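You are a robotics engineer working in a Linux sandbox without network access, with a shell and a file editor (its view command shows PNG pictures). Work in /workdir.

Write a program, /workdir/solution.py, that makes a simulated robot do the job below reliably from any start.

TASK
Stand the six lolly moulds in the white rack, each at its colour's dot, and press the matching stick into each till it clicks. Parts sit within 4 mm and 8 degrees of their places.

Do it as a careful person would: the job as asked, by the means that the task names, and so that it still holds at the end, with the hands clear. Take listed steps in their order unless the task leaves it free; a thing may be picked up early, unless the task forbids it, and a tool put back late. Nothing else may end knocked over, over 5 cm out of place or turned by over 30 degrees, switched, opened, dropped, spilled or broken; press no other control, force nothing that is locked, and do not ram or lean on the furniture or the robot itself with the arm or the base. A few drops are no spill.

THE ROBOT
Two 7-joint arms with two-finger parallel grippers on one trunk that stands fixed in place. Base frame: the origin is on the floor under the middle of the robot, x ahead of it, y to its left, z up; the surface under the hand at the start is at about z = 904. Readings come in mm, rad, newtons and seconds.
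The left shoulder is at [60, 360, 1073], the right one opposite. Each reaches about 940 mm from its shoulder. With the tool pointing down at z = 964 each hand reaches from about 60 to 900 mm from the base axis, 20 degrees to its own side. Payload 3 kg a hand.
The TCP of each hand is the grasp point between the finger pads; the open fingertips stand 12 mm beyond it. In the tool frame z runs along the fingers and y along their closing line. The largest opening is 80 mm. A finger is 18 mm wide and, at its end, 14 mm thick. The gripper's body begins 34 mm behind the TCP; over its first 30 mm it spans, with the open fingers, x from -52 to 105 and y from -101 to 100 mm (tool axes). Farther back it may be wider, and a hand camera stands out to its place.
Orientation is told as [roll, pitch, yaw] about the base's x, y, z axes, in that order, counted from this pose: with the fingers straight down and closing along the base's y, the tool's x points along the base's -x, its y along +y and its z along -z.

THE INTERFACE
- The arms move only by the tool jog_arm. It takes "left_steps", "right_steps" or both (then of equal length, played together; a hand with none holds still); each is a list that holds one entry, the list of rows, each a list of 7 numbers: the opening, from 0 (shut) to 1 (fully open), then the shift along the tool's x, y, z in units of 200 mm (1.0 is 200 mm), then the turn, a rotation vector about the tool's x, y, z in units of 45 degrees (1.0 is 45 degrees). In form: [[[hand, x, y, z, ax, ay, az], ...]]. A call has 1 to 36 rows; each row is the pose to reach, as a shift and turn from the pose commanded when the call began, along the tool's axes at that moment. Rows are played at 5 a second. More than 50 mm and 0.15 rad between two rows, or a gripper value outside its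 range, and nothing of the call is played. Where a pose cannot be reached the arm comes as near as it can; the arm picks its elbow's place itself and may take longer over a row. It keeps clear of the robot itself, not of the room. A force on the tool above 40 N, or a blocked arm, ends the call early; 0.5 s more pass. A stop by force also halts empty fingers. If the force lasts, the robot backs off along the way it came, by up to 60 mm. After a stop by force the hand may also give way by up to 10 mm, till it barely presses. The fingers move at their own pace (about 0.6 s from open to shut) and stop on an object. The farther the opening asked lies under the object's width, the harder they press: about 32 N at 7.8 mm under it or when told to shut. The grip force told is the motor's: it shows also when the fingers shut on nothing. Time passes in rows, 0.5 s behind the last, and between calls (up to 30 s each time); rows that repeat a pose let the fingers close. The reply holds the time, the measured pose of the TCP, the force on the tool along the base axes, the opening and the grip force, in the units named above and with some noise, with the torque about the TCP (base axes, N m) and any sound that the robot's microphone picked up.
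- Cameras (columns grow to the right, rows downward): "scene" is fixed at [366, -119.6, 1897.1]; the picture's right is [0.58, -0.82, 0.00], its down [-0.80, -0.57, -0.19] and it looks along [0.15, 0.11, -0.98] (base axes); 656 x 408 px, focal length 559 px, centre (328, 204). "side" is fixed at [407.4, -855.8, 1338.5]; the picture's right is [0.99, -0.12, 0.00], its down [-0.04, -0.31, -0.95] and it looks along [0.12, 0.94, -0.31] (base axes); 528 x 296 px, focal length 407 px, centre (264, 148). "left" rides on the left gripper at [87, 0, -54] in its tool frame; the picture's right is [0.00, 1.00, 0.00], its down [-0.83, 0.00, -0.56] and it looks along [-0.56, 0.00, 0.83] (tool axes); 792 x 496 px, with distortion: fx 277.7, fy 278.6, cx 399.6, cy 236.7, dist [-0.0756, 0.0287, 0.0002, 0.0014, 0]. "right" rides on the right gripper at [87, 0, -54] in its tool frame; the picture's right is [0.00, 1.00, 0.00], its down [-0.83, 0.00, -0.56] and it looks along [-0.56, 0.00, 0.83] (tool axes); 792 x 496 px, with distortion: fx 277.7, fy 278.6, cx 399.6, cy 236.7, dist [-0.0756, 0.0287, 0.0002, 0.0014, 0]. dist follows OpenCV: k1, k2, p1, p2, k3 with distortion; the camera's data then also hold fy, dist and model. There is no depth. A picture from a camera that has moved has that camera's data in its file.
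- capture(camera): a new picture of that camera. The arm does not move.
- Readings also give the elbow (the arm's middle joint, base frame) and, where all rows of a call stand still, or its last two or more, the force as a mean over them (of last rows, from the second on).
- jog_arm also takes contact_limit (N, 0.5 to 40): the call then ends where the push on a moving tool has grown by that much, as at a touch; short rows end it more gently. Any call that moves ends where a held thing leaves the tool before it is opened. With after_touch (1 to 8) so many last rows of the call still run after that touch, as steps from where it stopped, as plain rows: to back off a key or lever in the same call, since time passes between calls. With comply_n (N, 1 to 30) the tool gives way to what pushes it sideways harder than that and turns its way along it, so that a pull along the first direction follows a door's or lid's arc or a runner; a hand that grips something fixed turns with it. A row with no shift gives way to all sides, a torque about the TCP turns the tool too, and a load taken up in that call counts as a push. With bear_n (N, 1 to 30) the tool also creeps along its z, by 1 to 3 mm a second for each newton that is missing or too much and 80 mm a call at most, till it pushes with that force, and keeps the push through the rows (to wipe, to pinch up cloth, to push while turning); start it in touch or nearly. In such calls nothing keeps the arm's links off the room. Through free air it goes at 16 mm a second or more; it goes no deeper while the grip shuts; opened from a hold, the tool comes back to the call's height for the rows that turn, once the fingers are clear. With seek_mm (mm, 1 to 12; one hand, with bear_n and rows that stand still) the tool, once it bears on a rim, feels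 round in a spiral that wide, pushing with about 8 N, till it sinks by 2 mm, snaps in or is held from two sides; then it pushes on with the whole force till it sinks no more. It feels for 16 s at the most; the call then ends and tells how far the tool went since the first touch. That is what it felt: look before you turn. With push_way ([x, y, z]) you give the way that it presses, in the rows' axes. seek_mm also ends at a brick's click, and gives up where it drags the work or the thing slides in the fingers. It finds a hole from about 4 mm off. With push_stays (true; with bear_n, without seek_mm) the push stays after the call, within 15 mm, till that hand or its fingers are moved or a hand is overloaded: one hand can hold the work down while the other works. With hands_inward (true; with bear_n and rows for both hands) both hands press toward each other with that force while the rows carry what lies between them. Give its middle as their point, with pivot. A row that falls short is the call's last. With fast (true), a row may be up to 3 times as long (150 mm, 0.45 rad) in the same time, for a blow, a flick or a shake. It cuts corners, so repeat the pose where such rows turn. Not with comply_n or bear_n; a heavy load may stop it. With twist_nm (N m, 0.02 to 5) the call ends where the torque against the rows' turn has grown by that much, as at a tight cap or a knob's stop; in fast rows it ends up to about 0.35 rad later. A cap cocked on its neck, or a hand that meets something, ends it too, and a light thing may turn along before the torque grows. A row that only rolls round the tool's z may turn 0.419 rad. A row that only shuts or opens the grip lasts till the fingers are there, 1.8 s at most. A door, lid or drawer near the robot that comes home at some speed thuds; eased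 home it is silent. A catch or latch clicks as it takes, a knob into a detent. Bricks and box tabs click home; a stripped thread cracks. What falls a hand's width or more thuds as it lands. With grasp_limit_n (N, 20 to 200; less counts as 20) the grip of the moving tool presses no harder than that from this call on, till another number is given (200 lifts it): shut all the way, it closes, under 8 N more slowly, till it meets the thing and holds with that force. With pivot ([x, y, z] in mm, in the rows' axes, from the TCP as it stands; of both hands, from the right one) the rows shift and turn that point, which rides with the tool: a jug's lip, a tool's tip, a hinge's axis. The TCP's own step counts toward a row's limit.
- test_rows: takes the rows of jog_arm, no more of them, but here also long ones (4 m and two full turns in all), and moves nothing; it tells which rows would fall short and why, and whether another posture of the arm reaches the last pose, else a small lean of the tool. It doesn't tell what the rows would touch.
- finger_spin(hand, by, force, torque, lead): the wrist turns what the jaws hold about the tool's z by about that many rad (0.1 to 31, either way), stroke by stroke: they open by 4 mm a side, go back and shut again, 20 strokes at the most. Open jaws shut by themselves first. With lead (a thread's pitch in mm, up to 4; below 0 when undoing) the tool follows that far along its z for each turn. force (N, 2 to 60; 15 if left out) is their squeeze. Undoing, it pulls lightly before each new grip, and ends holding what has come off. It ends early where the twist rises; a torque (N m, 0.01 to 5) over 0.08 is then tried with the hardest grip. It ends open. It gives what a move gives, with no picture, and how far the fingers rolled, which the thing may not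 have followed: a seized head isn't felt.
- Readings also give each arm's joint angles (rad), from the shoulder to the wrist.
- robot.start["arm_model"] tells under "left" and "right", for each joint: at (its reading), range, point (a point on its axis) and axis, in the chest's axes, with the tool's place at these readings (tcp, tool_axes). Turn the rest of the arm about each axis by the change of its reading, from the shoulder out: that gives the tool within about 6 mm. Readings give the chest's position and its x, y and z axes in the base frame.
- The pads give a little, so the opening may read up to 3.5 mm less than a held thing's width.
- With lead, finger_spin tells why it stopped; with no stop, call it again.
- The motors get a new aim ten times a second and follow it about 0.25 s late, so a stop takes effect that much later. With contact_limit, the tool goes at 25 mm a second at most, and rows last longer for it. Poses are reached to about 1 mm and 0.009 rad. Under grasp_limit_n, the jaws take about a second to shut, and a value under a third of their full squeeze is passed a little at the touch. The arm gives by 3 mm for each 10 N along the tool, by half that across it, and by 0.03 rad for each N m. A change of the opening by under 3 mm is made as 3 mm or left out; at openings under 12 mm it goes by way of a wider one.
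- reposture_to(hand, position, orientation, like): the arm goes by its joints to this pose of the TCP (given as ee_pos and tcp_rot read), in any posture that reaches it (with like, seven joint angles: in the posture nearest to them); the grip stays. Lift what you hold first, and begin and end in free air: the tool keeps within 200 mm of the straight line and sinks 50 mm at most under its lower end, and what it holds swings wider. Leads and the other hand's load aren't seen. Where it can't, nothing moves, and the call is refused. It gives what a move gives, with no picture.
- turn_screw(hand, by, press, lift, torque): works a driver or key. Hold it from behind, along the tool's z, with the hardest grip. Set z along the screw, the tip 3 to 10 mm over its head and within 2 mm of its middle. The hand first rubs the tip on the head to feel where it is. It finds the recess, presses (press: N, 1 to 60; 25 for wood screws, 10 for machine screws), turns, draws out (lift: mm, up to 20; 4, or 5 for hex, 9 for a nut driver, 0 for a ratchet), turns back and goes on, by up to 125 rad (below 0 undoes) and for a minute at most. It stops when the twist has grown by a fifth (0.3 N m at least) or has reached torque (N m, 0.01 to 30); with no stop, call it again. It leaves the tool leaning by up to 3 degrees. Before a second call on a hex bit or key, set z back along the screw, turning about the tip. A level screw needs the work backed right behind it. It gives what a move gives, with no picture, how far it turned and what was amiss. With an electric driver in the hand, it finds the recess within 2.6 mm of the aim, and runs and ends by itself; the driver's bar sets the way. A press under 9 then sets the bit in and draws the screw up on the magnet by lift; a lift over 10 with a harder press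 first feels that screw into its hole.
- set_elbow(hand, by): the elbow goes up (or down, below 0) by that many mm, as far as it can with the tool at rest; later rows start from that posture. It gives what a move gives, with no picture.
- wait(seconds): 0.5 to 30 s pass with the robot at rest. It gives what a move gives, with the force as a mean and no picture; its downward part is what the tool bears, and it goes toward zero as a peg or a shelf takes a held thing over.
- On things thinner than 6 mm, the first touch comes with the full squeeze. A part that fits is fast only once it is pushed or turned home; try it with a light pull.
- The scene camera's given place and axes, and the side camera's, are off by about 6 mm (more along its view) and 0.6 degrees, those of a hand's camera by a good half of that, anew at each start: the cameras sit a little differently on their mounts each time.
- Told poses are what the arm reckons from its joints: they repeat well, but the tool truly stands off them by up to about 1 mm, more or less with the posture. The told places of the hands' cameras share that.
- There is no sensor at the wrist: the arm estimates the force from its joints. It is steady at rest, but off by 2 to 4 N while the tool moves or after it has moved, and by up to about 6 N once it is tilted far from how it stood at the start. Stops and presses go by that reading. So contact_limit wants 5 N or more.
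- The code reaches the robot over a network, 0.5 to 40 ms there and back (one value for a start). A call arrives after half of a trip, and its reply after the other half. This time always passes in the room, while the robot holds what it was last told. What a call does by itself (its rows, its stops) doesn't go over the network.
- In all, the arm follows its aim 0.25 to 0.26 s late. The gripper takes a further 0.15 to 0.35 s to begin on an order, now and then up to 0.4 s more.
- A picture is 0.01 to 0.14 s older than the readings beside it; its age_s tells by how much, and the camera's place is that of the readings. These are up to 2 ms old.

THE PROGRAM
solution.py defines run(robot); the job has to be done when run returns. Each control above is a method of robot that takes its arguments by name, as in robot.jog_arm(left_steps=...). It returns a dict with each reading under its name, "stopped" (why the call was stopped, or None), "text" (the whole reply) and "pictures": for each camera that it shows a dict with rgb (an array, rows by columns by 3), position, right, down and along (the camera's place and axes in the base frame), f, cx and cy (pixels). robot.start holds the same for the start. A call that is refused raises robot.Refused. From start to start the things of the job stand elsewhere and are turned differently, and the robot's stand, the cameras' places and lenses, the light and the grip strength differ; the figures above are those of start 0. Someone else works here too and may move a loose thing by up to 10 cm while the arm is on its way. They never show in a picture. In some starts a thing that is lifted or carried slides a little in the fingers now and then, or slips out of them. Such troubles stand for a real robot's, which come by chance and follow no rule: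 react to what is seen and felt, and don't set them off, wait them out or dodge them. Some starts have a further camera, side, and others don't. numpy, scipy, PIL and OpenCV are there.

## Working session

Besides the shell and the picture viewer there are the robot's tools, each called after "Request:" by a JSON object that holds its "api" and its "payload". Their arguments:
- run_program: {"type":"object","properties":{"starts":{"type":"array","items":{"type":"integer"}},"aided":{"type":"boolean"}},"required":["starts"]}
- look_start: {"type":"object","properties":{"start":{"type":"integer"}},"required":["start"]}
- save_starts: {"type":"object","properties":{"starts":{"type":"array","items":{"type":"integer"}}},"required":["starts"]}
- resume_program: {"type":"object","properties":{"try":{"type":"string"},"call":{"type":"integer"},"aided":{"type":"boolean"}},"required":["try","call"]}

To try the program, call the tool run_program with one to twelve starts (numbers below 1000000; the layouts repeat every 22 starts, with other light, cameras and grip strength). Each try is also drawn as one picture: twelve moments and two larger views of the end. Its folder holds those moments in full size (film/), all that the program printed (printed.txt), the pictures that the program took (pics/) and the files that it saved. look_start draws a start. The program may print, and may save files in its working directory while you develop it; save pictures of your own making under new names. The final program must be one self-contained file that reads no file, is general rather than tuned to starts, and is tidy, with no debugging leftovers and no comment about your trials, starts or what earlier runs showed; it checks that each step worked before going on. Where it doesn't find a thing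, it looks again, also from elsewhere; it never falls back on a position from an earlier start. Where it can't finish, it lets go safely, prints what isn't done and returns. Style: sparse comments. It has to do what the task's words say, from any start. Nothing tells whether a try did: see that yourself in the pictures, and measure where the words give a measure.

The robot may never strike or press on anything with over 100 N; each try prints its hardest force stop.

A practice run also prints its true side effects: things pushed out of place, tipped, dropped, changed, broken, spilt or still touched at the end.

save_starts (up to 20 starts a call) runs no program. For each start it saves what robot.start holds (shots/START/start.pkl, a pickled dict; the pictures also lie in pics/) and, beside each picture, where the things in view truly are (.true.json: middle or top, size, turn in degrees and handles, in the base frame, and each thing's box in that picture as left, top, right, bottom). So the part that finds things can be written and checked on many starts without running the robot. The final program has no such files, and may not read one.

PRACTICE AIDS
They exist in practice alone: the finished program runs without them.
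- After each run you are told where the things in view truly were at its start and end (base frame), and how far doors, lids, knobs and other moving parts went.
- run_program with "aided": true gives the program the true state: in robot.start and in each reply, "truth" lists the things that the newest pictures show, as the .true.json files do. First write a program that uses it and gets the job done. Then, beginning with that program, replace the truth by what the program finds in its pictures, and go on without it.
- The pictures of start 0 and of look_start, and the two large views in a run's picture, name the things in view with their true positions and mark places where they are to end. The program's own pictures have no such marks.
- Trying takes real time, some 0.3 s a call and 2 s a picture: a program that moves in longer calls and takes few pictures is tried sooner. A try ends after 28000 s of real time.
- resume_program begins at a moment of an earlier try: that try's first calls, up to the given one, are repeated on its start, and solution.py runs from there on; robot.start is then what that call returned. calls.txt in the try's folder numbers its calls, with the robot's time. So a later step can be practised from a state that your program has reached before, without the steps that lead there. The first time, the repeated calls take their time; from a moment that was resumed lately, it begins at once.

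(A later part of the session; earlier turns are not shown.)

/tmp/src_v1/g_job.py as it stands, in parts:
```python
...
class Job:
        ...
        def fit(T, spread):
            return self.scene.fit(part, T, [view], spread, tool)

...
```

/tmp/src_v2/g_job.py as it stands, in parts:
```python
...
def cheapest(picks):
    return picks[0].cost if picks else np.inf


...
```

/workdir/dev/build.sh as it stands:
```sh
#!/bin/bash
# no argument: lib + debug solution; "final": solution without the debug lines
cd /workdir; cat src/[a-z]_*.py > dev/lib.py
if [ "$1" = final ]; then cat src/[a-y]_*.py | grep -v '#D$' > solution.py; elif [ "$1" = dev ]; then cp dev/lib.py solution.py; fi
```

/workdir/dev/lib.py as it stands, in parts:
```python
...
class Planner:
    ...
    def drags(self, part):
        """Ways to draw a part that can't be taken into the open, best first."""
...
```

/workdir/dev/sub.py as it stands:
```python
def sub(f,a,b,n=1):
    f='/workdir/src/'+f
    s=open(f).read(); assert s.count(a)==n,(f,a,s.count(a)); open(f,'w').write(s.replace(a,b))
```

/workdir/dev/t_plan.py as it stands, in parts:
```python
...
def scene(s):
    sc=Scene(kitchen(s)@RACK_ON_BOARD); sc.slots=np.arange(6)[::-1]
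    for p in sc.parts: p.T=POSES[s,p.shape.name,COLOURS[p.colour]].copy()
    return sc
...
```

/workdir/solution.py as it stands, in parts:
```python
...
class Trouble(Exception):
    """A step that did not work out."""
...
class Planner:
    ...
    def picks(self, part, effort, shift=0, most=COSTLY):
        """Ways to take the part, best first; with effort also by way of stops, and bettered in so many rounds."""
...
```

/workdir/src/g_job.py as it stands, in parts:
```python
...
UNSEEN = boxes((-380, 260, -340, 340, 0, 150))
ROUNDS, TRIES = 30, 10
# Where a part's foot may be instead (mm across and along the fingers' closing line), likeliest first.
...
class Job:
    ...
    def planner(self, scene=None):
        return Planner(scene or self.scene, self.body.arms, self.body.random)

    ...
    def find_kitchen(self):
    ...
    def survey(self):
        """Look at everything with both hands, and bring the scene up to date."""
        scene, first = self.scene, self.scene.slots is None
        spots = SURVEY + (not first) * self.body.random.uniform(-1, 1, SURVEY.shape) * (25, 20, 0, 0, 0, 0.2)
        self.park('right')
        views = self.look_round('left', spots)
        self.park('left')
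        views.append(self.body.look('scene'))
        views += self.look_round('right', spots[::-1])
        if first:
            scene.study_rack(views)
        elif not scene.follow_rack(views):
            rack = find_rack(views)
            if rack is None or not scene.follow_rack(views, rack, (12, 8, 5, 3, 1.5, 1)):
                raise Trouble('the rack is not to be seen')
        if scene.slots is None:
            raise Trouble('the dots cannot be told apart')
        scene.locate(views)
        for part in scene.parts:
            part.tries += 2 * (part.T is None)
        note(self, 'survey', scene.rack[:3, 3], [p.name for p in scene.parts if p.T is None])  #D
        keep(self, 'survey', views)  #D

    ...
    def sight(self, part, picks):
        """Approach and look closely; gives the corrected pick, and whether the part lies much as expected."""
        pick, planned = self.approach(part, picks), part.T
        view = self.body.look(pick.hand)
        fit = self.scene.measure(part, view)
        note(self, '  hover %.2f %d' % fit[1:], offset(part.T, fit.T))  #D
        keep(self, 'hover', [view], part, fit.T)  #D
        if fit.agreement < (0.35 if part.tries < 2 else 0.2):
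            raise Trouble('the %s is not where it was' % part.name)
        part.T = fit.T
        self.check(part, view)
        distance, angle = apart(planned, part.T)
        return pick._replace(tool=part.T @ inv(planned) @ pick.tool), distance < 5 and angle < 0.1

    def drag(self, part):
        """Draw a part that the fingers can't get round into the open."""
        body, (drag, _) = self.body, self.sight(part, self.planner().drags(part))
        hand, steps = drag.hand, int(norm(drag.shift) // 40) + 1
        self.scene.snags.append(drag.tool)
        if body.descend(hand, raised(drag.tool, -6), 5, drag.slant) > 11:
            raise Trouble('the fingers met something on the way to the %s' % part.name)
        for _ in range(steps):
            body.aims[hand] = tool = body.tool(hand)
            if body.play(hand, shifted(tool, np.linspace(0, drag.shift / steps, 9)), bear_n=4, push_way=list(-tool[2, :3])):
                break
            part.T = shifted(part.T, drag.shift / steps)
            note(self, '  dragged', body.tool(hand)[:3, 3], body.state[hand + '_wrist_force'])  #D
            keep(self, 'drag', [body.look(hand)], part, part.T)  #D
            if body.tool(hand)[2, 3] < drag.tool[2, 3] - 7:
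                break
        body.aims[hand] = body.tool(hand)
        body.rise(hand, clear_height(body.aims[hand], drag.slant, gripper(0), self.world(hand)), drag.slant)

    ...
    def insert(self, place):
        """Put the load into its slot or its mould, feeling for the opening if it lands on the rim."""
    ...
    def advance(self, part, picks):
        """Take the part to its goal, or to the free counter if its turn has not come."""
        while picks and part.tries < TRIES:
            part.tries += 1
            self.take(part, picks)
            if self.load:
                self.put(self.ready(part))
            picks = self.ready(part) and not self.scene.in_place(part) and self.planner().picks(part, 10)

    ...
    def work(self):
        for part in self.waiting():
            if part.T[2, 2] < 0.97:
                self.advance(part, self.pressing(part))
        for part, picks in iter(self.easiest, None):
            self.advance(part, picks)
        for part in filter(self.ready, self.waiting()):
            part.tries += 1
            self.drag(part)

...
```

View /workdir/v/a.png

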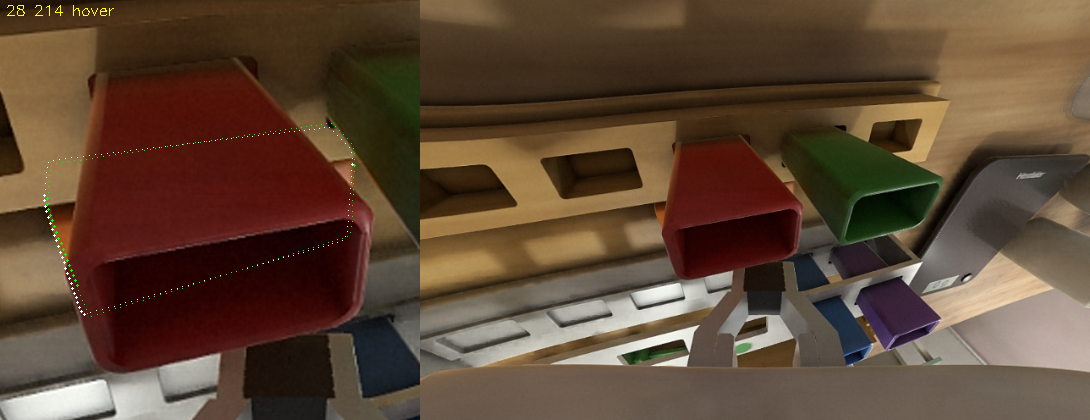

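```bash
cd /workdir && python3 - <<'E'
import sys; sys.path.insert(0,'dev')
from sub import sub
sub('g_job.py',"""        if fit.agreement < (0.35 if part.tries < 2 else 0.2):
            raise Trouble('the %s is not where it was' % part.name)
        part.T = fit.T
""","""        if fit.agreement > (0.35 if part.tries < 2 else 0.2):
            part.T = fit.T
        elif fit.seen > 25:
            raise Trouble('the %s is not where it was' % part.name)
""")
E
bash dev/build.sh dev && cat >> solution.py <<'E'

def _run(robot):
    job=Job(robot); job.find_kitchen(); job.survey(); part=job.scene.parts[1]
    job.drag(part); job.survey(); print(part.T[:3,3], cheapest(job.planner().picks(part,20)))
E
```

```text
(no output)
```

Request:
{"api": "resume_program", "payload": {"try": "014_start28", "call": 70, "aided": true}}

```text
start 28: the program ran to its end; ended at 263 s after 60 calls; force stops 0; side effects: none; picture: runs/021_start28/film.png
truly, at the start (base frame, mm): red lolly mould middle [713.0, -122.0, 954.0], turned -90.0 degrees; orange lolly mould middle [718.0, -313.0, 944.0], turned 178.0 degrees; yellow lolly mould middle [713.0, 40.0, 954.0], turned -90.0 degrees; green lolly mould middle [713.0, -176.0, 954.0], turned -90.0 degrees; blue lolly mould middle [713.0, -68.0, 954.0], turned -90.0 degrees; purple lolly mould middle [713.0, -14.0, 954.0], turned -90.0 degrees; red lolly stick middle [484.0, -176.0, 965.0], turned -90.0 degrees; orange lolly stick middle [530.0, 28.0, 929.0], turned -151.0 degrees; yellow lolly stick middle [421.0, -323.0, 919.0], turned -26.0 degrees; green lolly stick middle [529.0, -39.0, 929.0], turned -167.0 degrees; blue lolly stick middle [484.0, -122.0, 965.0], turned -90.0 degrees; purple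 lolly stick middle [484.0, -68.0, 965.0], turned -90.0 degrees; toaster lever middle [611.0, 230.0, 1030.0], slid to -0.0 (shut 0.0, open 76.0); toaster browning dial middle [502.0, 200.0, 942.0], turned to 100.0 degrees (shut 0.0, open 250.0); toaster cancel button middle [505.0, 260.0, 942.0], slid to -0.0 (shut 0.0, open 2.0); toaster middle [642.0, 230.0, 999.0], turned -90.0 degrees
truly, at the end (base frame, mm): red lolly mould middle [713.0, -121.0, 954.0], turned -90.0 degrees; orange lolly mould middle [674.0, -246.0, 924.0], turned -178.0 degrees; yellow lolly mould middle [713.0, 40.0, 954.0], turned -90.0 degrees; green lolly mould middle [712.0, -175.0, 954.0], turned -90.0 degrees; blue lolly mould middle [605.0, -177.0, 961.0], turned -90.0 degrees; purple lolly mould middle [603.0, -231.0, 961.0], turned -90.0 degrees; red lolly stick middle [484.0, -176.0, 965.0], turned -90.0 degrees; orange lolly stick middle [530.0, 28.0, 929.0], turned -151.0 degrees; yellow lolly stick middle [421.0, -323.0, 919.0], turned -26.0 degrees; green lolly stick middle [529.0, -39.0, 929.0], turned -167.0 degrees; blue lolly stick middle [484.0, -122.0, 965.0], turned -90.0 degrees; purple lolly stick middle [484.0, -68.0, 965.0], turned -90.0 degrees; teapot lid middle [856.0, -259.0, 1033.0], turned -80.0 degrees; teapot middle [855.0, -255.0, 963.0], turned -80.0 degrees; lolly rack middle [604.0, -95.0, 940.0], turned -90.0 degrees; drying board middle [600.0, -95.0, 936.0], turned -90.0 degrees
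truly, parts that move: toaster lever slides from 0 (shut) to 76 (open) mm: -0 at the start, -0 to -0 on the way, -0 at the end; toaster browning dial turns from 0 (shut) to 250 (open) degrees: 100 at the start, 100 to 100 on the way, 100 at the end; toaster cancel button slides from 0 (shut) to 2 (open) mm: -0 at the start, -0 to -0 on the way, -0 at the end; dial turns from 0 (shut) to 355 (open) degrees: 0 at the start, 0 to 0 on the way, 0 at the end; kitchen scale tare button slides from 0 (shut) to 2 (open) mm: -0 at the start, -0 to -0 on the way, -0 at the end; kettle lid turns from 0 (shut) to 82 (open) degrees: -0 at the start, -0 to -0 on the way, -0 at the end; kettle switch turns from 0 (shut) to 14 (open) degrees: 0 at the start, 0 to 0 on the way, 0 at the end
[ 674.9 -244.9  923.1] 6.6779094637943395
```

```bash
cd /workdir && grep -A24 DRAG runs/021_start28/log.txt | cut -c1-200
```

```text
213 take orange mould right cost 15.4 tilt 19 yaw -179 DRAG [  -0.1 -140.    -0. ] op 0
213   hover 0.63 22 [-2.   0.2  0.1  0.1  0.   0.4]
        true err [-0.1  1.5 -0.7] tilt 88/88
      . 215.7 r n7 [ 668. -138.  945.] e[1.2 0.4 5.7] F[ 1.  -1.7  1.9] g0.0 stopped in row 7 (right hand): the force on the tool changed by as much as was asked; the  
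      . 218.0 r n9 [ 669. -173.  950.] e[-0.1  0.3 -0.4] F[-2.2  1.5  3.2] g0.0  
218   dragged [ 669.4 -172.5  949.9] [-2.2, 1.5, 3.2]
        true err [-1.1 -3.5 -0.7] tilt 88/88
      . 220.4 r n9 [ 669. -207.  950.] e[-0.6 -0.8 -0.4] F[0.3 0.2 6.3] g0.0  
220   dragged [ 668.8 -208.3  949.5] [0.3, 0.2, 6.3]
        true err [-1.1 -7.5 -0.7] tilt 88/88
      . 222.8 r n9 [ 669. -243.  949.] e[ 0.6  0.6 -0.7] F[-1.6 -0.2  0. ] g0.0  
222   dragged [ 669.4 -242.7  948.8] [-1.6, -0.2, 0.0]
        true err [ -1.2 -22.5  -0.7] tilt 88/88
      . 225.1 r n9 [ 669. -278.  949.] e[ 0.4  0.4 -0.4] F[-0.3  2.1  5.4] g0.0  
225   dragged [ 669.8 -277.3  948.4] [-0.3, 2.1, 5.4]
        true err [ -1.2 -22.5  -0.7] tilt 88/88
      . 227.1 r n7 [ 671. -262. 1007.] e[-0.5 -0.5 -1.3] F[1.2 0.6 0.4] g0.0  
      . 233.0 r n27 [ 330. -430. 1194.] e[-0.4 -0.8 -1. ] F[-2.6  0.9  1.9] g79.9  
      . 236.6 l n15 [ 678.   52. 1115.] e[ 0.3  0.4 -1.8] F[-2.   0.7 -1.4] g79.9  
      . 240.0 l n14 [ 704.  -14. 1108.] e[-0.1  0.5  0.9] F[-0.6 -0.4 -1.5] g79.9  
      . drift 0.49 room 23 sway 9
      . 241.6 l n1 [ 705.  -13. 1108.] e[-0.2  0.2 -0.3] F[-0.9  0.7 -1.6] g79.9  0.01
      . 244.1 l n10 [ 585.   11. 1118.] e[0.  0.2 0.3] F[-2.3 -2.  -0.9] g79.9  
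      . drift 0.43 room 24 sway 5
      . 245.6 l n1 [ 585.   12. 1118.] e[-0.  -0.  -0.4] F[-0.9 -1.8 -0.9] g79.9  0.04
```

```bash
cd /workdir && python3 - <<'E'
import sys; sys.path.insert(0,'dev')
from sub import sub
sub('g_job.py',"bear_n=4","bear_n=6")
sub('g_job.py',"ROUNDS, TRIES = 30, 10","ROUNDS, TRIES = 40, 14")
sub('g_job.py',"""        body, (drag, _) = self.body, self.sight(part, self.planner().drags(part))
""","""        body, drags = self.body, self.planner().drags(part)
        part.tries += 1 if drags else 4
        drag, _ = self.sight(part, drags)
""")
sub('g_job.py',"""            part.tries += 1
            self.drag(part)""","""            self.drag(part)""")
sub('g_job.py',"part.tries += 2 * (part.T is None)","part.tries += 3 * (part.T is None)")
E
bash dev/build.sh dev
```

```text
(no output)
```

Request:
{"api": "run_program", "payload": {"starts": [27,23,36,34,41,28], "aided": true}}

```text
start 27: the program ran to its end; ended at 1021 s after 330 calls; force stops 1, the hardest at 40 N; side effects: none; picture: runs/022_start27/film.png
truly, at the start (base frame, mm): red lolly mould middle [813.0, -172.0, 954.0], turned -90.0 degrees; orange lolly mould middle [841.0, -387.0, 922.0], turned -86.0 degrees; yellow lolly mould middle [878.0, 78.0, 914.0], turned 150.0 degrees; green lolly mould middle [813.0, -226.0, 954.0], turned -90.0 degrees; blue lolly mould middle [813.0, -118.0, 954.0], turned -90.0 degrees; purple lolly mould middle [907.0, -60.0, 922.0], turned 177.0 degrees; red lolly stick middle [632.0, -233.0, 929.0], turned 179.0 degrees; orange lolly stick middle [517.0, 72.0, 919.0], turned 128.0 degrees; yellow lolly stick middle [584.0, -280.0, 965.0], turned -90.0 degrees; green lolly stick middle [584.0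, -64.0, 965.0], turned -90.0 degrees; blue lolly stick middle [584.0, -172.0, 965.0], turned -90.0 degrees; purple lolly stick middle [584.0, -118.0, 965.0], turned -90.0 degrees; toaster browning dial middle [602.0, 150.0, 942.0], turned to 100.0 degrees (shut 0.0, open 250.0); toaster lever middle [711.0, 180.0, 1030.0], slid to -0.0 (shut 0.0, open 76.0); toaster cancel button middle [605.0, 210.0, 942.0], slid to -0.0 (shut 0.0, open 2.0); toaster middle [742.0, 180.0, 999.0], turned -90.0 degrees
truly, at the end (base frame, mm): red lolly mould middle [706.0, -10.0, 961.0], turned -89.0 degrees; orange lolly mould middle [707.0, -64.0, 961.0], turned -90.0 degrees; yellow lolly mould middle [878.0, 78.0, 914.0], turned 150.0 degrees; green lolly mould middle [706.0, -173.0, 961.0], turned 90.0 degrees; blue lolly mould middle [706.0, -226.0, 961.0], turned 90.0 degrees; purple lolly mould middle [705.0, -280.0, 961.0], turned -90.0 degrees; red lolly stick middle [634.0, -232.0, 929.0], turned 179.0 degrees; orange lolly stick middle [517.0, 72.0, 919.0], turned 128.0 degrees; yellow lolly stick middle [586.0, -280.0, 965.0], turned -90.0 degrees; green lolly stick middle [586.0, -64.0, 965.0], turned -90.0 degrees; blue lolly stick middle [586.0, -172.0, 965.0], turned -90.0 degrees; purple lolly stick middle [586.0, -118.0, 965.0], turned -90.0 degrees; kitchen scale tare button middle [569.0, -526.0, 923.0], slid to -0.0 (shut 0.0, open 2.0); kettle switch middle [623.0, 403.0, 942.0], turned to 0.0 degrees (shut 0.0, open 14.0); kettle lid middle [721.0, 455.0, 1119.0], turned to -0.0 degrees (shut 0.0, open 82.0); mug middle [605.0, -650.0, 951.0], turned -110.0 degrees
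truly, parts that move: toaster browning dial turns from 0 (shut) to 250 (open) degrees: 100 at the start, 100 to 100 on the way, 100 at the end; toaster lever slides from 0 (shut) to 76 (open) mm: -0 at the start, -0 to -0 on the way, -0 at the end; toaster cancel button slides from 0 (shut) to 2 (open) mm: -0 at the start, -0 to -0 on the way, -0 at the end; kitchen scale tare button slides from 0 (shut) to 2 (open) mm: -0 at the start, -0 to -0 on the way, -0 at the end; kettle switch turns from 0 (shut) to 14 (open) degrees: 0 at the start, 0 to 0 on the way, 0 at the end; kettle lid turns from 0 (shut) to 82 (open) degrees: -0 at the start, -0 to -0 on the way, -0 at the end; dial turns from 0 (shut) to 355 (open) degrees: 0 at the start, 0 to 0 on the way, 0 at the end
180 TROUBLE the right hand did not arrive: stopped in row 18 (right hand): the held thing left the tool; the commanded pose is now the measured one
471 TROUBLE the left hand did not arrive: stopped in row 5 (left hand): the held thing left the tool; the commanded pose is now the measured one
557 TROUBLE the left hand did not arrive: stopped in row 9 (left hand): the held thing left the tool; the commanded pose is now the measured one
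657 TROUBLE the left hand did not arrive: stopped in row 18 (left hand): the held thing left the tool; the commanded pose is now the measured one
805 TROUBLE there is no free way to the yellow mould
857 TROUBLE there is no free way to the yellow mould
922 TROUBLE there is no free way to the yellow mould
986 TROUBLE there is no free way to the yellow mould
Not done: yellow mould, red stick, orange stick, yellow stick, green stick, blue stick, purple stick.
sim 1020 real 2204 cpu 491

start 23: the program ran to its end; ended at 836 s after 352 calls; force stops 0; side effects: none; picture: runs/022_start23/film.png
truly, at the start (base frame, mm): red lolly mould middle [763.0, -122.0, 954.0], turned -90.0 degrees; orange lolly mould middle [770.0, -336.0, 914.0], turned -1.0 degrees; yellow lolly mould middle [830.0, 114.0, 914.0], turned -42.0 degrees; green lolly mould middle [763.0, -176.0, 954.0], turned -90.0 degrees; blue lolly mould middle [763.0, -68.0, 954.0], turned -90.0 degrees; purple lolly mould middle [723.0, -1.0, 954.0], turned -79.0 degrees; red lolly stick middle [534.0, -176.0, 965.0], turned -90.0 degrees; orange lolly stick middle [538.0, 121.0, 927.0], turned -159.0 degrees; yellow lolly stick middle [534.0, -230.0, 965.0], turned -90.0 degrees; green lolly stick middle [534.0, -14.0, 965.0], turned -90.0 degrees; blue lolly stick middle [534.0, -122.0, 965.0], turned -90.0 degrees; purple lolly stick middle [534.0, -68.0, 965.0], turned -90.0 degrees; toaster lever middle [661.0, 230.0, 1030.0], slid to -0.0 (shut 0.0, open 76.0); toaster browning dial middle [552.0, 200.0, 942.0], turned to 100.0 degrees (shut 0.0, open 250.0); toaster cancel button middle [555.0, 260.0, 942.0], slid to -0.0 (shut 0.0, open 2.0); toaster middle [692.0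, 230.0, 999.0], turned -90.0 degrees
truly, at the end (base frame, mm): red lolly mould middle [654.0, 41.0, 961.0], turned -91.0 degrees; orange lolly mould middle [654.0, -13.0, 961.0], turned -90.0 degrees; yellow lolly mould middle [655.0, -66.0, 961.0], turned 90.0 degrees; green lolly mould middle [655.0, -122.0, 961.0], turned -90.0 degrees; blue lolly mould middle [654.0, -175.0, 961.0], turned -90.0 degrees; purple lolly mould middle [655.0, -228.0, 961.0], turned -90.0 degrees; red lolly stick middle [654.0, 42.0, 998.0], turned -91.0 degrees; orange lolly stick middle [654.0, -14.0, 998.0], turned 90.0 degrees; yellow lolly stick middle [655.0, -67.0, 998.0], turned -90.0 degrees; green lolly stick middle [655.0, -122.0, 998.0], turned -90.0 degrees; blue lolly stick middle [655.0, -174.0, 998.0], turned -90.0 degrees; purple lolly stick middle [655.0, -228.0, 998.0], turned -90.0 degrees; kitchen scale tare button middle [519.0, -476.0, 923.0], slid to -0.0 (shut 0.0, open 2.0); kettle switch middle [573.0, 453.0, 942.0], turned to 0.0 degrees (shut 0.0, open 14.0); mug middle [555.0, -600.0, 951.0], turned -110.0 degrees; toaster cancel button middle [555.0, 260.0, 942.0], slid to -0.0 (shut 0.0, open 2.0)
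truly, parts that move: toaster lever slides from 0 (shut) to 76 (open) mm: -0 at the start, -0 to -0 on the way, -0 at the end; toaster browning dial turns from 0 (shut) to 250 (open) degrees: 100 at the start, 100 to 100 on the way, 100 at the end; toaster cancel button slides from 0 (shut) to 2 (open) mm: -0 at the start, -0 to -0 on the way, -0 at the end; kitchen scale tare button slides from 0 (shut) to 2 (open) mm: -0 at the start, -0 to -0 on the way, -0 at the end; kettle switch turns from 0 (shut) to 14 (open) degrees: 0 at the start, 0 to 0 on the way, 0 at the end; dial turns from 0 (shut) to 355 (open) degrees: 0 at the start, 0 to 0 on the way, 0 at the end
228 TROUBLE the right hand did not arrive: stopped in row 25 (right hand): the held thing left the tool; the commanded pose is now the measured one
314 TROUBLE the right hand did not arrive: stopped in row 18 (right hand): the held thing left the tool; the commanded pose is now the measured one
718 TROUBLE there is no free way with the orange stick
All six moulds stand in the rack with their sticks in.
sim 835 real 1830 cpu 264

start 36: the program ran to its end; ended at 395 s after 203 calls; force stops 0; side effects: none; picture: runs/022_start36/film.png
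truly, at the start (base frame, mm): red lolly mould middle [713.0, -122.0, 954.0], turned -90.0 degrees; orange lolly mould middle [713.0, -230.0, 954.0], turned -90.0 degrees; yellow lolly mould middle [713.0, 40.0, 954.0], turned -90.0 degrees; green lolly mould middle [669.0, -197.0, 954.0], turned -77.0 degrees; blue lolly mould middle [713.0, -68.0, 954.0], turned -90.0 degrees; purple lolly mould middle [713.0, -14.0, 954.0], turned -90.0 degrees; red lolly stick middle [484.0, -176.0, 965.0], turned -90.0 degrees; orange lolly stick middle [484.0, 40.0, 965.0], turned -90.0 degrees; yellow lolly stick middle [491.0, -292.0, 951.0], turned 97.0 degrees; green lolly stick middle [527.0, -20.0, 929.0], turned -175.0 degrees; blue lolly stick middle [484.0, -122.0, 965.0], turned -90.0 degrees; purple lolly stick middle [484.0, -68.0, 965.0], turned -90.0 degrees; toaster lever middle [611.0, 230.0, 1030.0], slid to -0.0 (shut 0.0, open 76.0); toaster browning dial middle [502.0, 200.0, 942.0], turned to 100.0 degrees (shut 0.0, open 250.0); toaster middle [642.0, 230.0, 999.0], turned -90.0 degrees; toaster cancel button middle [505.0, 260.0, 942.0], slid to -0.0 (shut 0.0, open 2.0)
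truly, at the end (base frame, mm): red lolly mould middle [604.0, 39.0, 961.0], turned -90.0 degrees; orange lolly mould middle [604.0, -15.0, 961.0], turned -91.0 degrees; yellow lolly mould middle [604.0, -68.0, 961.0], turned -90.0 degrees; green lolly mould middle [605.0, -123.0, 961.0], turned -91.0 degrees; blue lolly mould middle [604.0, -177.0, 961.0], turned -90.0 degrees; purple lolly mould middle [604.0, -231.0, 961.0], turned -90.0 degrees; red lolly stick middle [604.0, 39.0, 998.0], turned -90.0 degrees; orange lolly stick middle [604.0, -14.0, 999.0], turned -91.0 degrees; yellow lolly stick middle [604.0, -69.0, 998.0], turned -90.0 degrees; green lolly stick middle [604.0, -123.0, 998.0], turned 89.0 degrees; blue lolly stick middle [604.0, -176.0, 998.0], turned -90.0 degrees; purple lolly stick middle [604.0, -231.0, 998.0], turned -90.0 degrees; kitchen scale tare button middle [469.0, -476.0, 923.0], slid to -0.0 (shut 0.0, open 2.0); kettle lid middle [621.0, 505.0, 1119.0], turned to -0.0 degrees (shut 0.0, open 82.0); kettle switch middle [523.0, 453.0, 942.0], turned to 0.0 degrees (shut 0.0, open 14.0); mug middle [505.0, -600.0, 951.0], turned -110.0 degrees
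truly, parts that move: toaster lever slides from 0 (shut) to 76 (open) mm: -0 at the start, -0 to -0 on the way, -0 at the end; toaster browning dial turns from 0 (shut) to 250 (open) degrees: 100 at the start, 100 to 100 on the way, 100 at the end; toaster cancel button slides from 0 (shut) to 2 (open) mm: -0 at the start, -0 to -0 on the way, -0 at the end; dial turns from 0 (shut) to 355 (open) degrees: 0 at the start, 0 to 0 on the way, 0 at the end; kitchen scale tare button slides from 0 (shut) to 2 (open) mm: -0 at the start, -0 to -0 on the way, -0 at the end; kettle lid turns from 0 (shut) to 82 (open) degrees: -0 at the start, -0 to -0 on the way, -0 at the end; kettle switch turns from 0 (shut) to 14 (open) degrees: 0 at the start, 0 to 0 on the way, 0 at the end
All six moulds stand in the rack with their sticks in.
sim 394 real 918 cpu 67

start 34: the program ran to its end; ended at 508 s after 248 calls; force stops 0; side effects: none; picture: runs/022_start34/film.png
truly, at the start (base frame, mm): red lolly mould middle [713.0, -172.0, 954.0], turned -90.0 degrees; orange lolly mould middle [729.0, -384.0, 922.0], turned 94.0 degrees; yellow lolly mould middle [713.0, -10.0, 954.0], turned -90.0 degrees; green lolly mould middle [668.0, -264.0, 954.0], turned -90.0 degrees; blue lolly mould middle [713.0, -118.0, 954.0], turned -90.0 degrees; purple lolly mould middle [713.0, -64.0, 954.0], turned -90.0 degrees; red lolly stick middle [484.0, -226.0, 965.0], turned -90.0 degrees; orange lolly stick middle [464.0, 100.0, 927.0], turned 141.0 degrees; yellow lolly stick middle [494.0, -362.0, 927.0], turned -93.0 degrees; green lolly stick middle [484.0, -64.0, 965.0], turned -90.0 degrees; blue lolly stick middle [484.0, -172.0, 965.0], turned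 -90.0 degrees; purple lolly stick middle [484.0, -118.0, 965.0], turned -90.0 degrees; toaster lever middle [611.0, 180.0, 1030.0], slid to -0.0 (shut 0.0, open 76.0); toaster middle [642.0, 180.0, 999.0], turned -90.0 degrees; toaster browning dial middle [502.0, 150.0, 942.0], turned to 100.0 degrees (shut 0.0, open 250.0); toaster cancel button middle [505.0, 210.0, 942.0], slid to -0.0 (shut 0.0, open 2.0)
truly, at the end (base frame, mm): red lolly mould middle [607.0, -11.0, 961.0], turned -91.0 degrees; orange lolly mould middle [607.0, -65.0, 961.0], turned 90.0 degrees; yellow lolly mould middle [605.0, -119.0, 961.0], turned -90.0 degrees; green lolly mould middle [606.0, -173.0, 961.0], turned -90.0 degrees; blue lolly mould middle [605.0, -226.0, 961.0], turned -90.0 degrees; purple lolly mould middle [604.0, -280.0, 961.0], turned -90.0 degrees; red lolly stick middle [607.0, -12.0, 998.0], turned -91.0 degrees; orange lolly stick middle [607.0, -65.0, 998.0], turned -90.0 degrees; yellow lolly stick middle [605.0, -118.0, 998.0], turned 90.0 degrees; green lolly stick middle [606.0, -173.0, 998.0], turned -90.0 degrees; blue lolly stick middle [605.0, -226.0, 998.0], turned -90.0 degrees; purple lolly stick middle [604.0, -280.0, 998.0], turned -91.0 degrees; kettle lid middle [621.0, 455.0, 1119.0], turned to -0.0 degrees (shut 0.0, open 82.0); kettle switch middle [523.0, 403.0, 942.0], turned to 0.0 degrees (shut 0.0, open 14.0); kitchen scale tare button middle [469.0, -526.0, 923.0], slid to -0.0 (shut 0.0, open 2.0); kettle middle [620.0, 427.0, 1018.0], turned -90.0 degrees
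truly, parts that move: toaster lever slides from 0 (shut) to 76 (open) mm: -0 at the start, -0 to -0 on the way, -0 at the end; toaster browning dial turns from 0 (shut) to 250 (open) degrees: 100 at the start, 100 to 100 on the way, 100 at the end; toaster cancel button slides from 0 (shut) to 2 (open) mm: -0 at the start, -0 to -0 on the way, -0 at the end; kitchen scale tare button slides from 0 (shut) to 2 (open) mm: -0 at the start, -0 to -0 on the way, -0 at the end; dial turns from 0 (shut) to 355 (open) degrees: 0 at the start, 0 to 0 on the way, 0 at the end; kettle lid turns from 0 (shut) to 82 (open) degrees: -0 at the start, -0 to -0 on the way, -0 at the end; kettle switch turns from 0 (shut) to 14 (open) degrees: 0 at the start, 0 to 0 on the way, 0 at the end; top drawer slides from 0 (shut) to 475 (open) mm: 0 at the start, 0 to 0 on the way, 0 at the end
All six moulds stand in the rack with their sticks in.
sim 508 real 1237 cpu 134

start 41: the program ran to its end; ended at 736 s after 330 calls; force stops 0; side effects: none; picture: runs/022_start41/film.png
truly, at the start (base frame, mm): red lolly mould middle [773.0, -106.0, 954.0], turned 77.0 degrees; orange lolly mould middle [816.0, -340.0, 914.0], turned -159.0 degrees; yellow lolly mould middle [821.0, 118.0, 943.0], turned -7.0 degrees; green lolly mould middle [813.0, -176.0, 954.0], turned -90.0 degrees; blue lolly mould middle [813.0, -68.0, 954.0], turned -90.0 degrees; purple lolly mould middle [813.0, -14.0, 954.0], turned -90.0 degrees; red lolly stick middle [584.0, -176.0, 965.0], turned -90.0 degrees; orange lolly stick middle [595.0, 103.0, 951.0], turned -52.0 degrees; yellow lolly stick middle [610.0, -302.0, 924.0], turned -90.0 degrees; green lolly stick middle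 [629.0, 7.0, 929.0], turned 173.0 degrees; blue lolly stick middle [584.0, -122.0, 965.0], turned -90.0 degrees; purple lolly stick middle [584.0, -68.0, 965.0], turned -90.0 degrees; toaster lever middle [711.0, 230.0, 1030.0], slid to -0.0 (shut 0.0, open 76.0); toaster browning dial middle [602.0, 200.0, 942.0], turned to 100.0 degrees (shut 0.0, open 250.0); toaster middle [742.0, 230.0, 999.0], turned -90.0 degrees; toaster cancel button middle [605.0, 260.0, 942.0], slid to -0.0 (shut 0.0, open 2.0)
truly, at the end (base frame, mm): red lolly mould middle [704.0, 38.0, 961.0], turned 91.0 degrees; orange lolly mould middle [705.0, -15.0, 961.0], turned 90.0 degrees; yellow lolly mould middle [705.0, -69.0, 961.0], turned -89.0 degrees; green lolly mould middle [706.0, -123.0, 961.0], turned 90.0 degrees; blue lolly mould middle [706.0, -178.0, 961.0], turned -90.0 degrees; purple lolly mould middle [706.0, -231.0, 961.0], turned -90.0 degrees; red lolly stick middle [704.0, 37.0, 998.0], turned -90.0 degrees; orange lolly stick middle [705.0, -16.0, 999.0], turned -90.0 degrees; yellow lolly stick middle [705.0, -70.0, 998.0], turned -90.0 degrees; green lolly stick middle [706.0, -122.0, 998.0], turned 92.0 degrees; blue lolly stick middle [706.0, -178.0, 998.0], turned -90.0 degrees; purple lolly stick middle [706.0, -231.0, 998.0], turned -90.0 degrees; kitchen scale tare button middle [569.0, -476.0, 923.0], slid to -0.0 (shut 0.0, open 2.0); kettle switch middle [623.0, 453.0, 942.0], turned to 0.0 degrees (shut 0.0, open 14.0); kettle lid middle [721.0, 505.0, 1119.0], turned to -0.0 degrees (shut 0.0, open 82.0); mug middle [605.0, -600.0, 951.0], turned -110.0 degrees
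truly, parts that move: toaster lever slides from 0 (shut) to 76 (open) mm: -0 at the start, -0 to -0 on the way, -0 at the end; toaster browning dial turns from 0 (shut) to 250 (open) degrees: 100 at the start, 100 to 100 on the way, 100 at the end; toaster cancel button slides from 0 (shut) to 2 (open) mm: -0 at the start, -0 to -0 on the way, -0 at the end; kitchen scale tare button slides from 0 (shut) to 2 (open) mm: -0 at the start, -0 to -0 on the way, -0 at the end; kettle switch turns from 0 (shut) to 14 (open) degrees: 0 at the start, 0 to 0 on the way, 0 at the end; kettle lid turns from 0 (shut) to 82 (open) degrees: -0 at the start, -0 to -0 on the way, -0 at the end; dial turns from 0 (shut) to 355 (open) degrees: 0 at the start, 0 to 0 on the way, 0 at the end
499 TROUBLE the left hand did not arrive: stopped in row 12 (left hand): the held thing left the tool; the commanded pose is now the measured one
649 TROUBLE the left hand did not arrive: None
694 TROUBLE the right hand did not arrive: None
All six moulds stand in the rack with their sticks in.
sim 736 real 1644 cpu 216

start 28: the program ran to its end; ended at 697 s after 309 calls; force stops 0; side effects: none; picture: runs/022_start28/film.png
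truly, at the start (base frame, mm): red lolly mould middle [713.0, -122.0, 954.0], turned -90.0 degrees; orange lolly mould middle [718.0, -313.0, 944.0], turned 178.0 degrees; yellow lolly mould middle [713.0, 40.0, 954.0], turned -90.0 degrees; green lolly mould middle [713.0, -176.0, 954.0], turned -90.0 degrees; blue lolly mould middle [713.0, -68.0, 954.0], turned -90.0 degrees; purple lolly mould middle [713.0, -14.0, 954.0], turned -90.0 degrees; red lolly stick middle [484.0, -176.0, 965.0], turned -90.0 degrees; orange lolly stick middle [530.0, 28.0, 929.0], turned -151.0 degrees; yellow lolly stick middle [421.0, -323.0, 919.0], turned -26.0 degrees; green lolly stick middle [529.0, -39.0, 929.0], turned -167.0 degrees; blue lolly stick middle [484.0, -122.0, 965.0], turned -90.0 degrees; purple lolly stick middle [484.0, -68.0, 965.0], turned -90.0 degrees; toaster lever middle [611.0, 230.0, 1030.0], slid to -0.0 (shut 0.0, open 76.0); toaster browning dial middle [502.0, 200.0, 942.0], turned to 100.0 degrees (shut 0.0, open 250.0); toaster cancel button middle [505.0, 260.0, 942.0], slid to -0.0 (shut 0.0, open 2.0); toaster middle [642.0, 230.0, 999.0], turned -90.0 degrees
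truly, at the end (base frame, mm): red lolly mould middle [603.0, 37.0, 961.0], turned -90.0 degrees; orange lolly mould middle [603.0, -16.0, 961.0], turned -90.0 degrees; yellow lolly mould middle [604.0, -70.0, 961.0], turned -90.0 degrees; green lolly mould middle [603.0, -124.0, 961.0], turned -89.0 degrees; blue lolly mould middle [603.0, -179.0, 961.0], turned -90.0 degrees; purple lolly mould middle [603.0, -233.0, 961.0], turned -90.0 degrees; red lolly stick middle [603.0, 38.0, 998.0], turned -90.0 degrees; orange lolly stick middle [603.0, -17.0, 998.0], turned 90.0 degrees; yellow lolly stick middle [604.0, -70.0, 998.0], turned 90.0 degrees; green lolly stick middle [603.0, -123.0, 999.0], turned -88.0 degrees; blue lolly stick middle [603.0, -179.0, 998.0], turned -90.0 degrees; purple lolly stick middle [603.0, -233.0, 998.0], turned -90.0 degrees; kitchen scale tare button middle [469.0, -476.0, 923.0], slid to -0.0 (shut 0.0, open 2.0); kettle lid middle [621.0, 505.0, 1119.0], turned to -0.0 degrees (shut 0.0, open 82.0); kettle switch middle [523.0, 453.0, 942.0], turned to 0.0 degrees (shut 0.0, open 14.0); mug middle [505.0, -600.0, 951.0], turned -110.0 degrees
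truly, parts that move: toaster lever slides from 0 (shut) to 76 (open) mm: -0 at the start, -0 to -0 on the way, -0 at the end; toaster browning dial turns from 0 (shut) to 250 (open) degrees: 100 at the start, 100 to 100 on the way, 100 at the end; toaster cancel button slides from 0 (shut) to 2 (open) mm: -0 at the start, -0 to -0 on the way, -0 at the end; dial turns from 0 (shut) to 355 (open) degrees: 0 at the start, 0 to 0 on the way, 0 at the end; kitchen scale tare button slides from 0 (shut) to 2 (open) mm: -0 at the start, -0 to -0 on the way, -0 at the end; kettle lid turns from 0 (shut) to 82 (open) degrees: -0 at the start, -0 to -0 on the way, -0 at the end; kettle switch turns from 0 (shut) to 14 (open) degrees: 0 at the start, 0 to 0 on the way, 0 at the end
214 TROUBLE the right hand did not arrive: stopped in row 9 (right hand): the held thing left the tool; the commanded pose is now the measured one
529 TROUBLE the left hand did not arrive: stopped in row 9 (left hand): the held thing left the tool; the commanded pose is now the measured one
All six moulds stand in the rack with their sticks in.
sim 697 real 1603 cpu 203
```

```bash
cd /workdir && ls && ls runs | tail -20 && wc -l src/*.py && cat dev/lg.sh dev/build.sh
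```

```text
dev
pics
runs
shots
solution.py
src
start0
v
014_start28
014_start30
014_start31
014_start33
014_start34
014_start36
014_start39
015_start33
016_start34
017_start33
018_start34
019_start28
020_start28
021_start28
022_start23
022_start27
022_start28
022_start34
022_start36
022_start41
   97 src/a_core.py
  212 src/b_shapes.py
  293 src/c_view.py
  253 src/c_wparts.py
  101 src/d_arm.py
  174 src/e_motion.py
  205 src/f_plan.py
  371 src/g_job.py
   45 src/z_debug.py
 1751 total
#!/bin/bash
grep -v '^      \.' /workdir/runs/$1/log.txt | awk '/true err/{sub(/true err/,"T"); printf " |%s", $0; next}{printf "\n%s", $0}' | sed 's/  */ /g; s/\[ /[/g' | cut -c1-${2:-150}
#!/bin/bash
# no argument: lib + debug solution; "final": solution without the debug lines
cd /workdir; cat src/[a-z]_*.py > dev/lib.py
if [ "$1" = final ]; then cat src/[a-y]_*.py | grep -v '#D$' > solution.py; elif [ "$1" = dev ]; then cp dev/lib.py solution.py; fi
```

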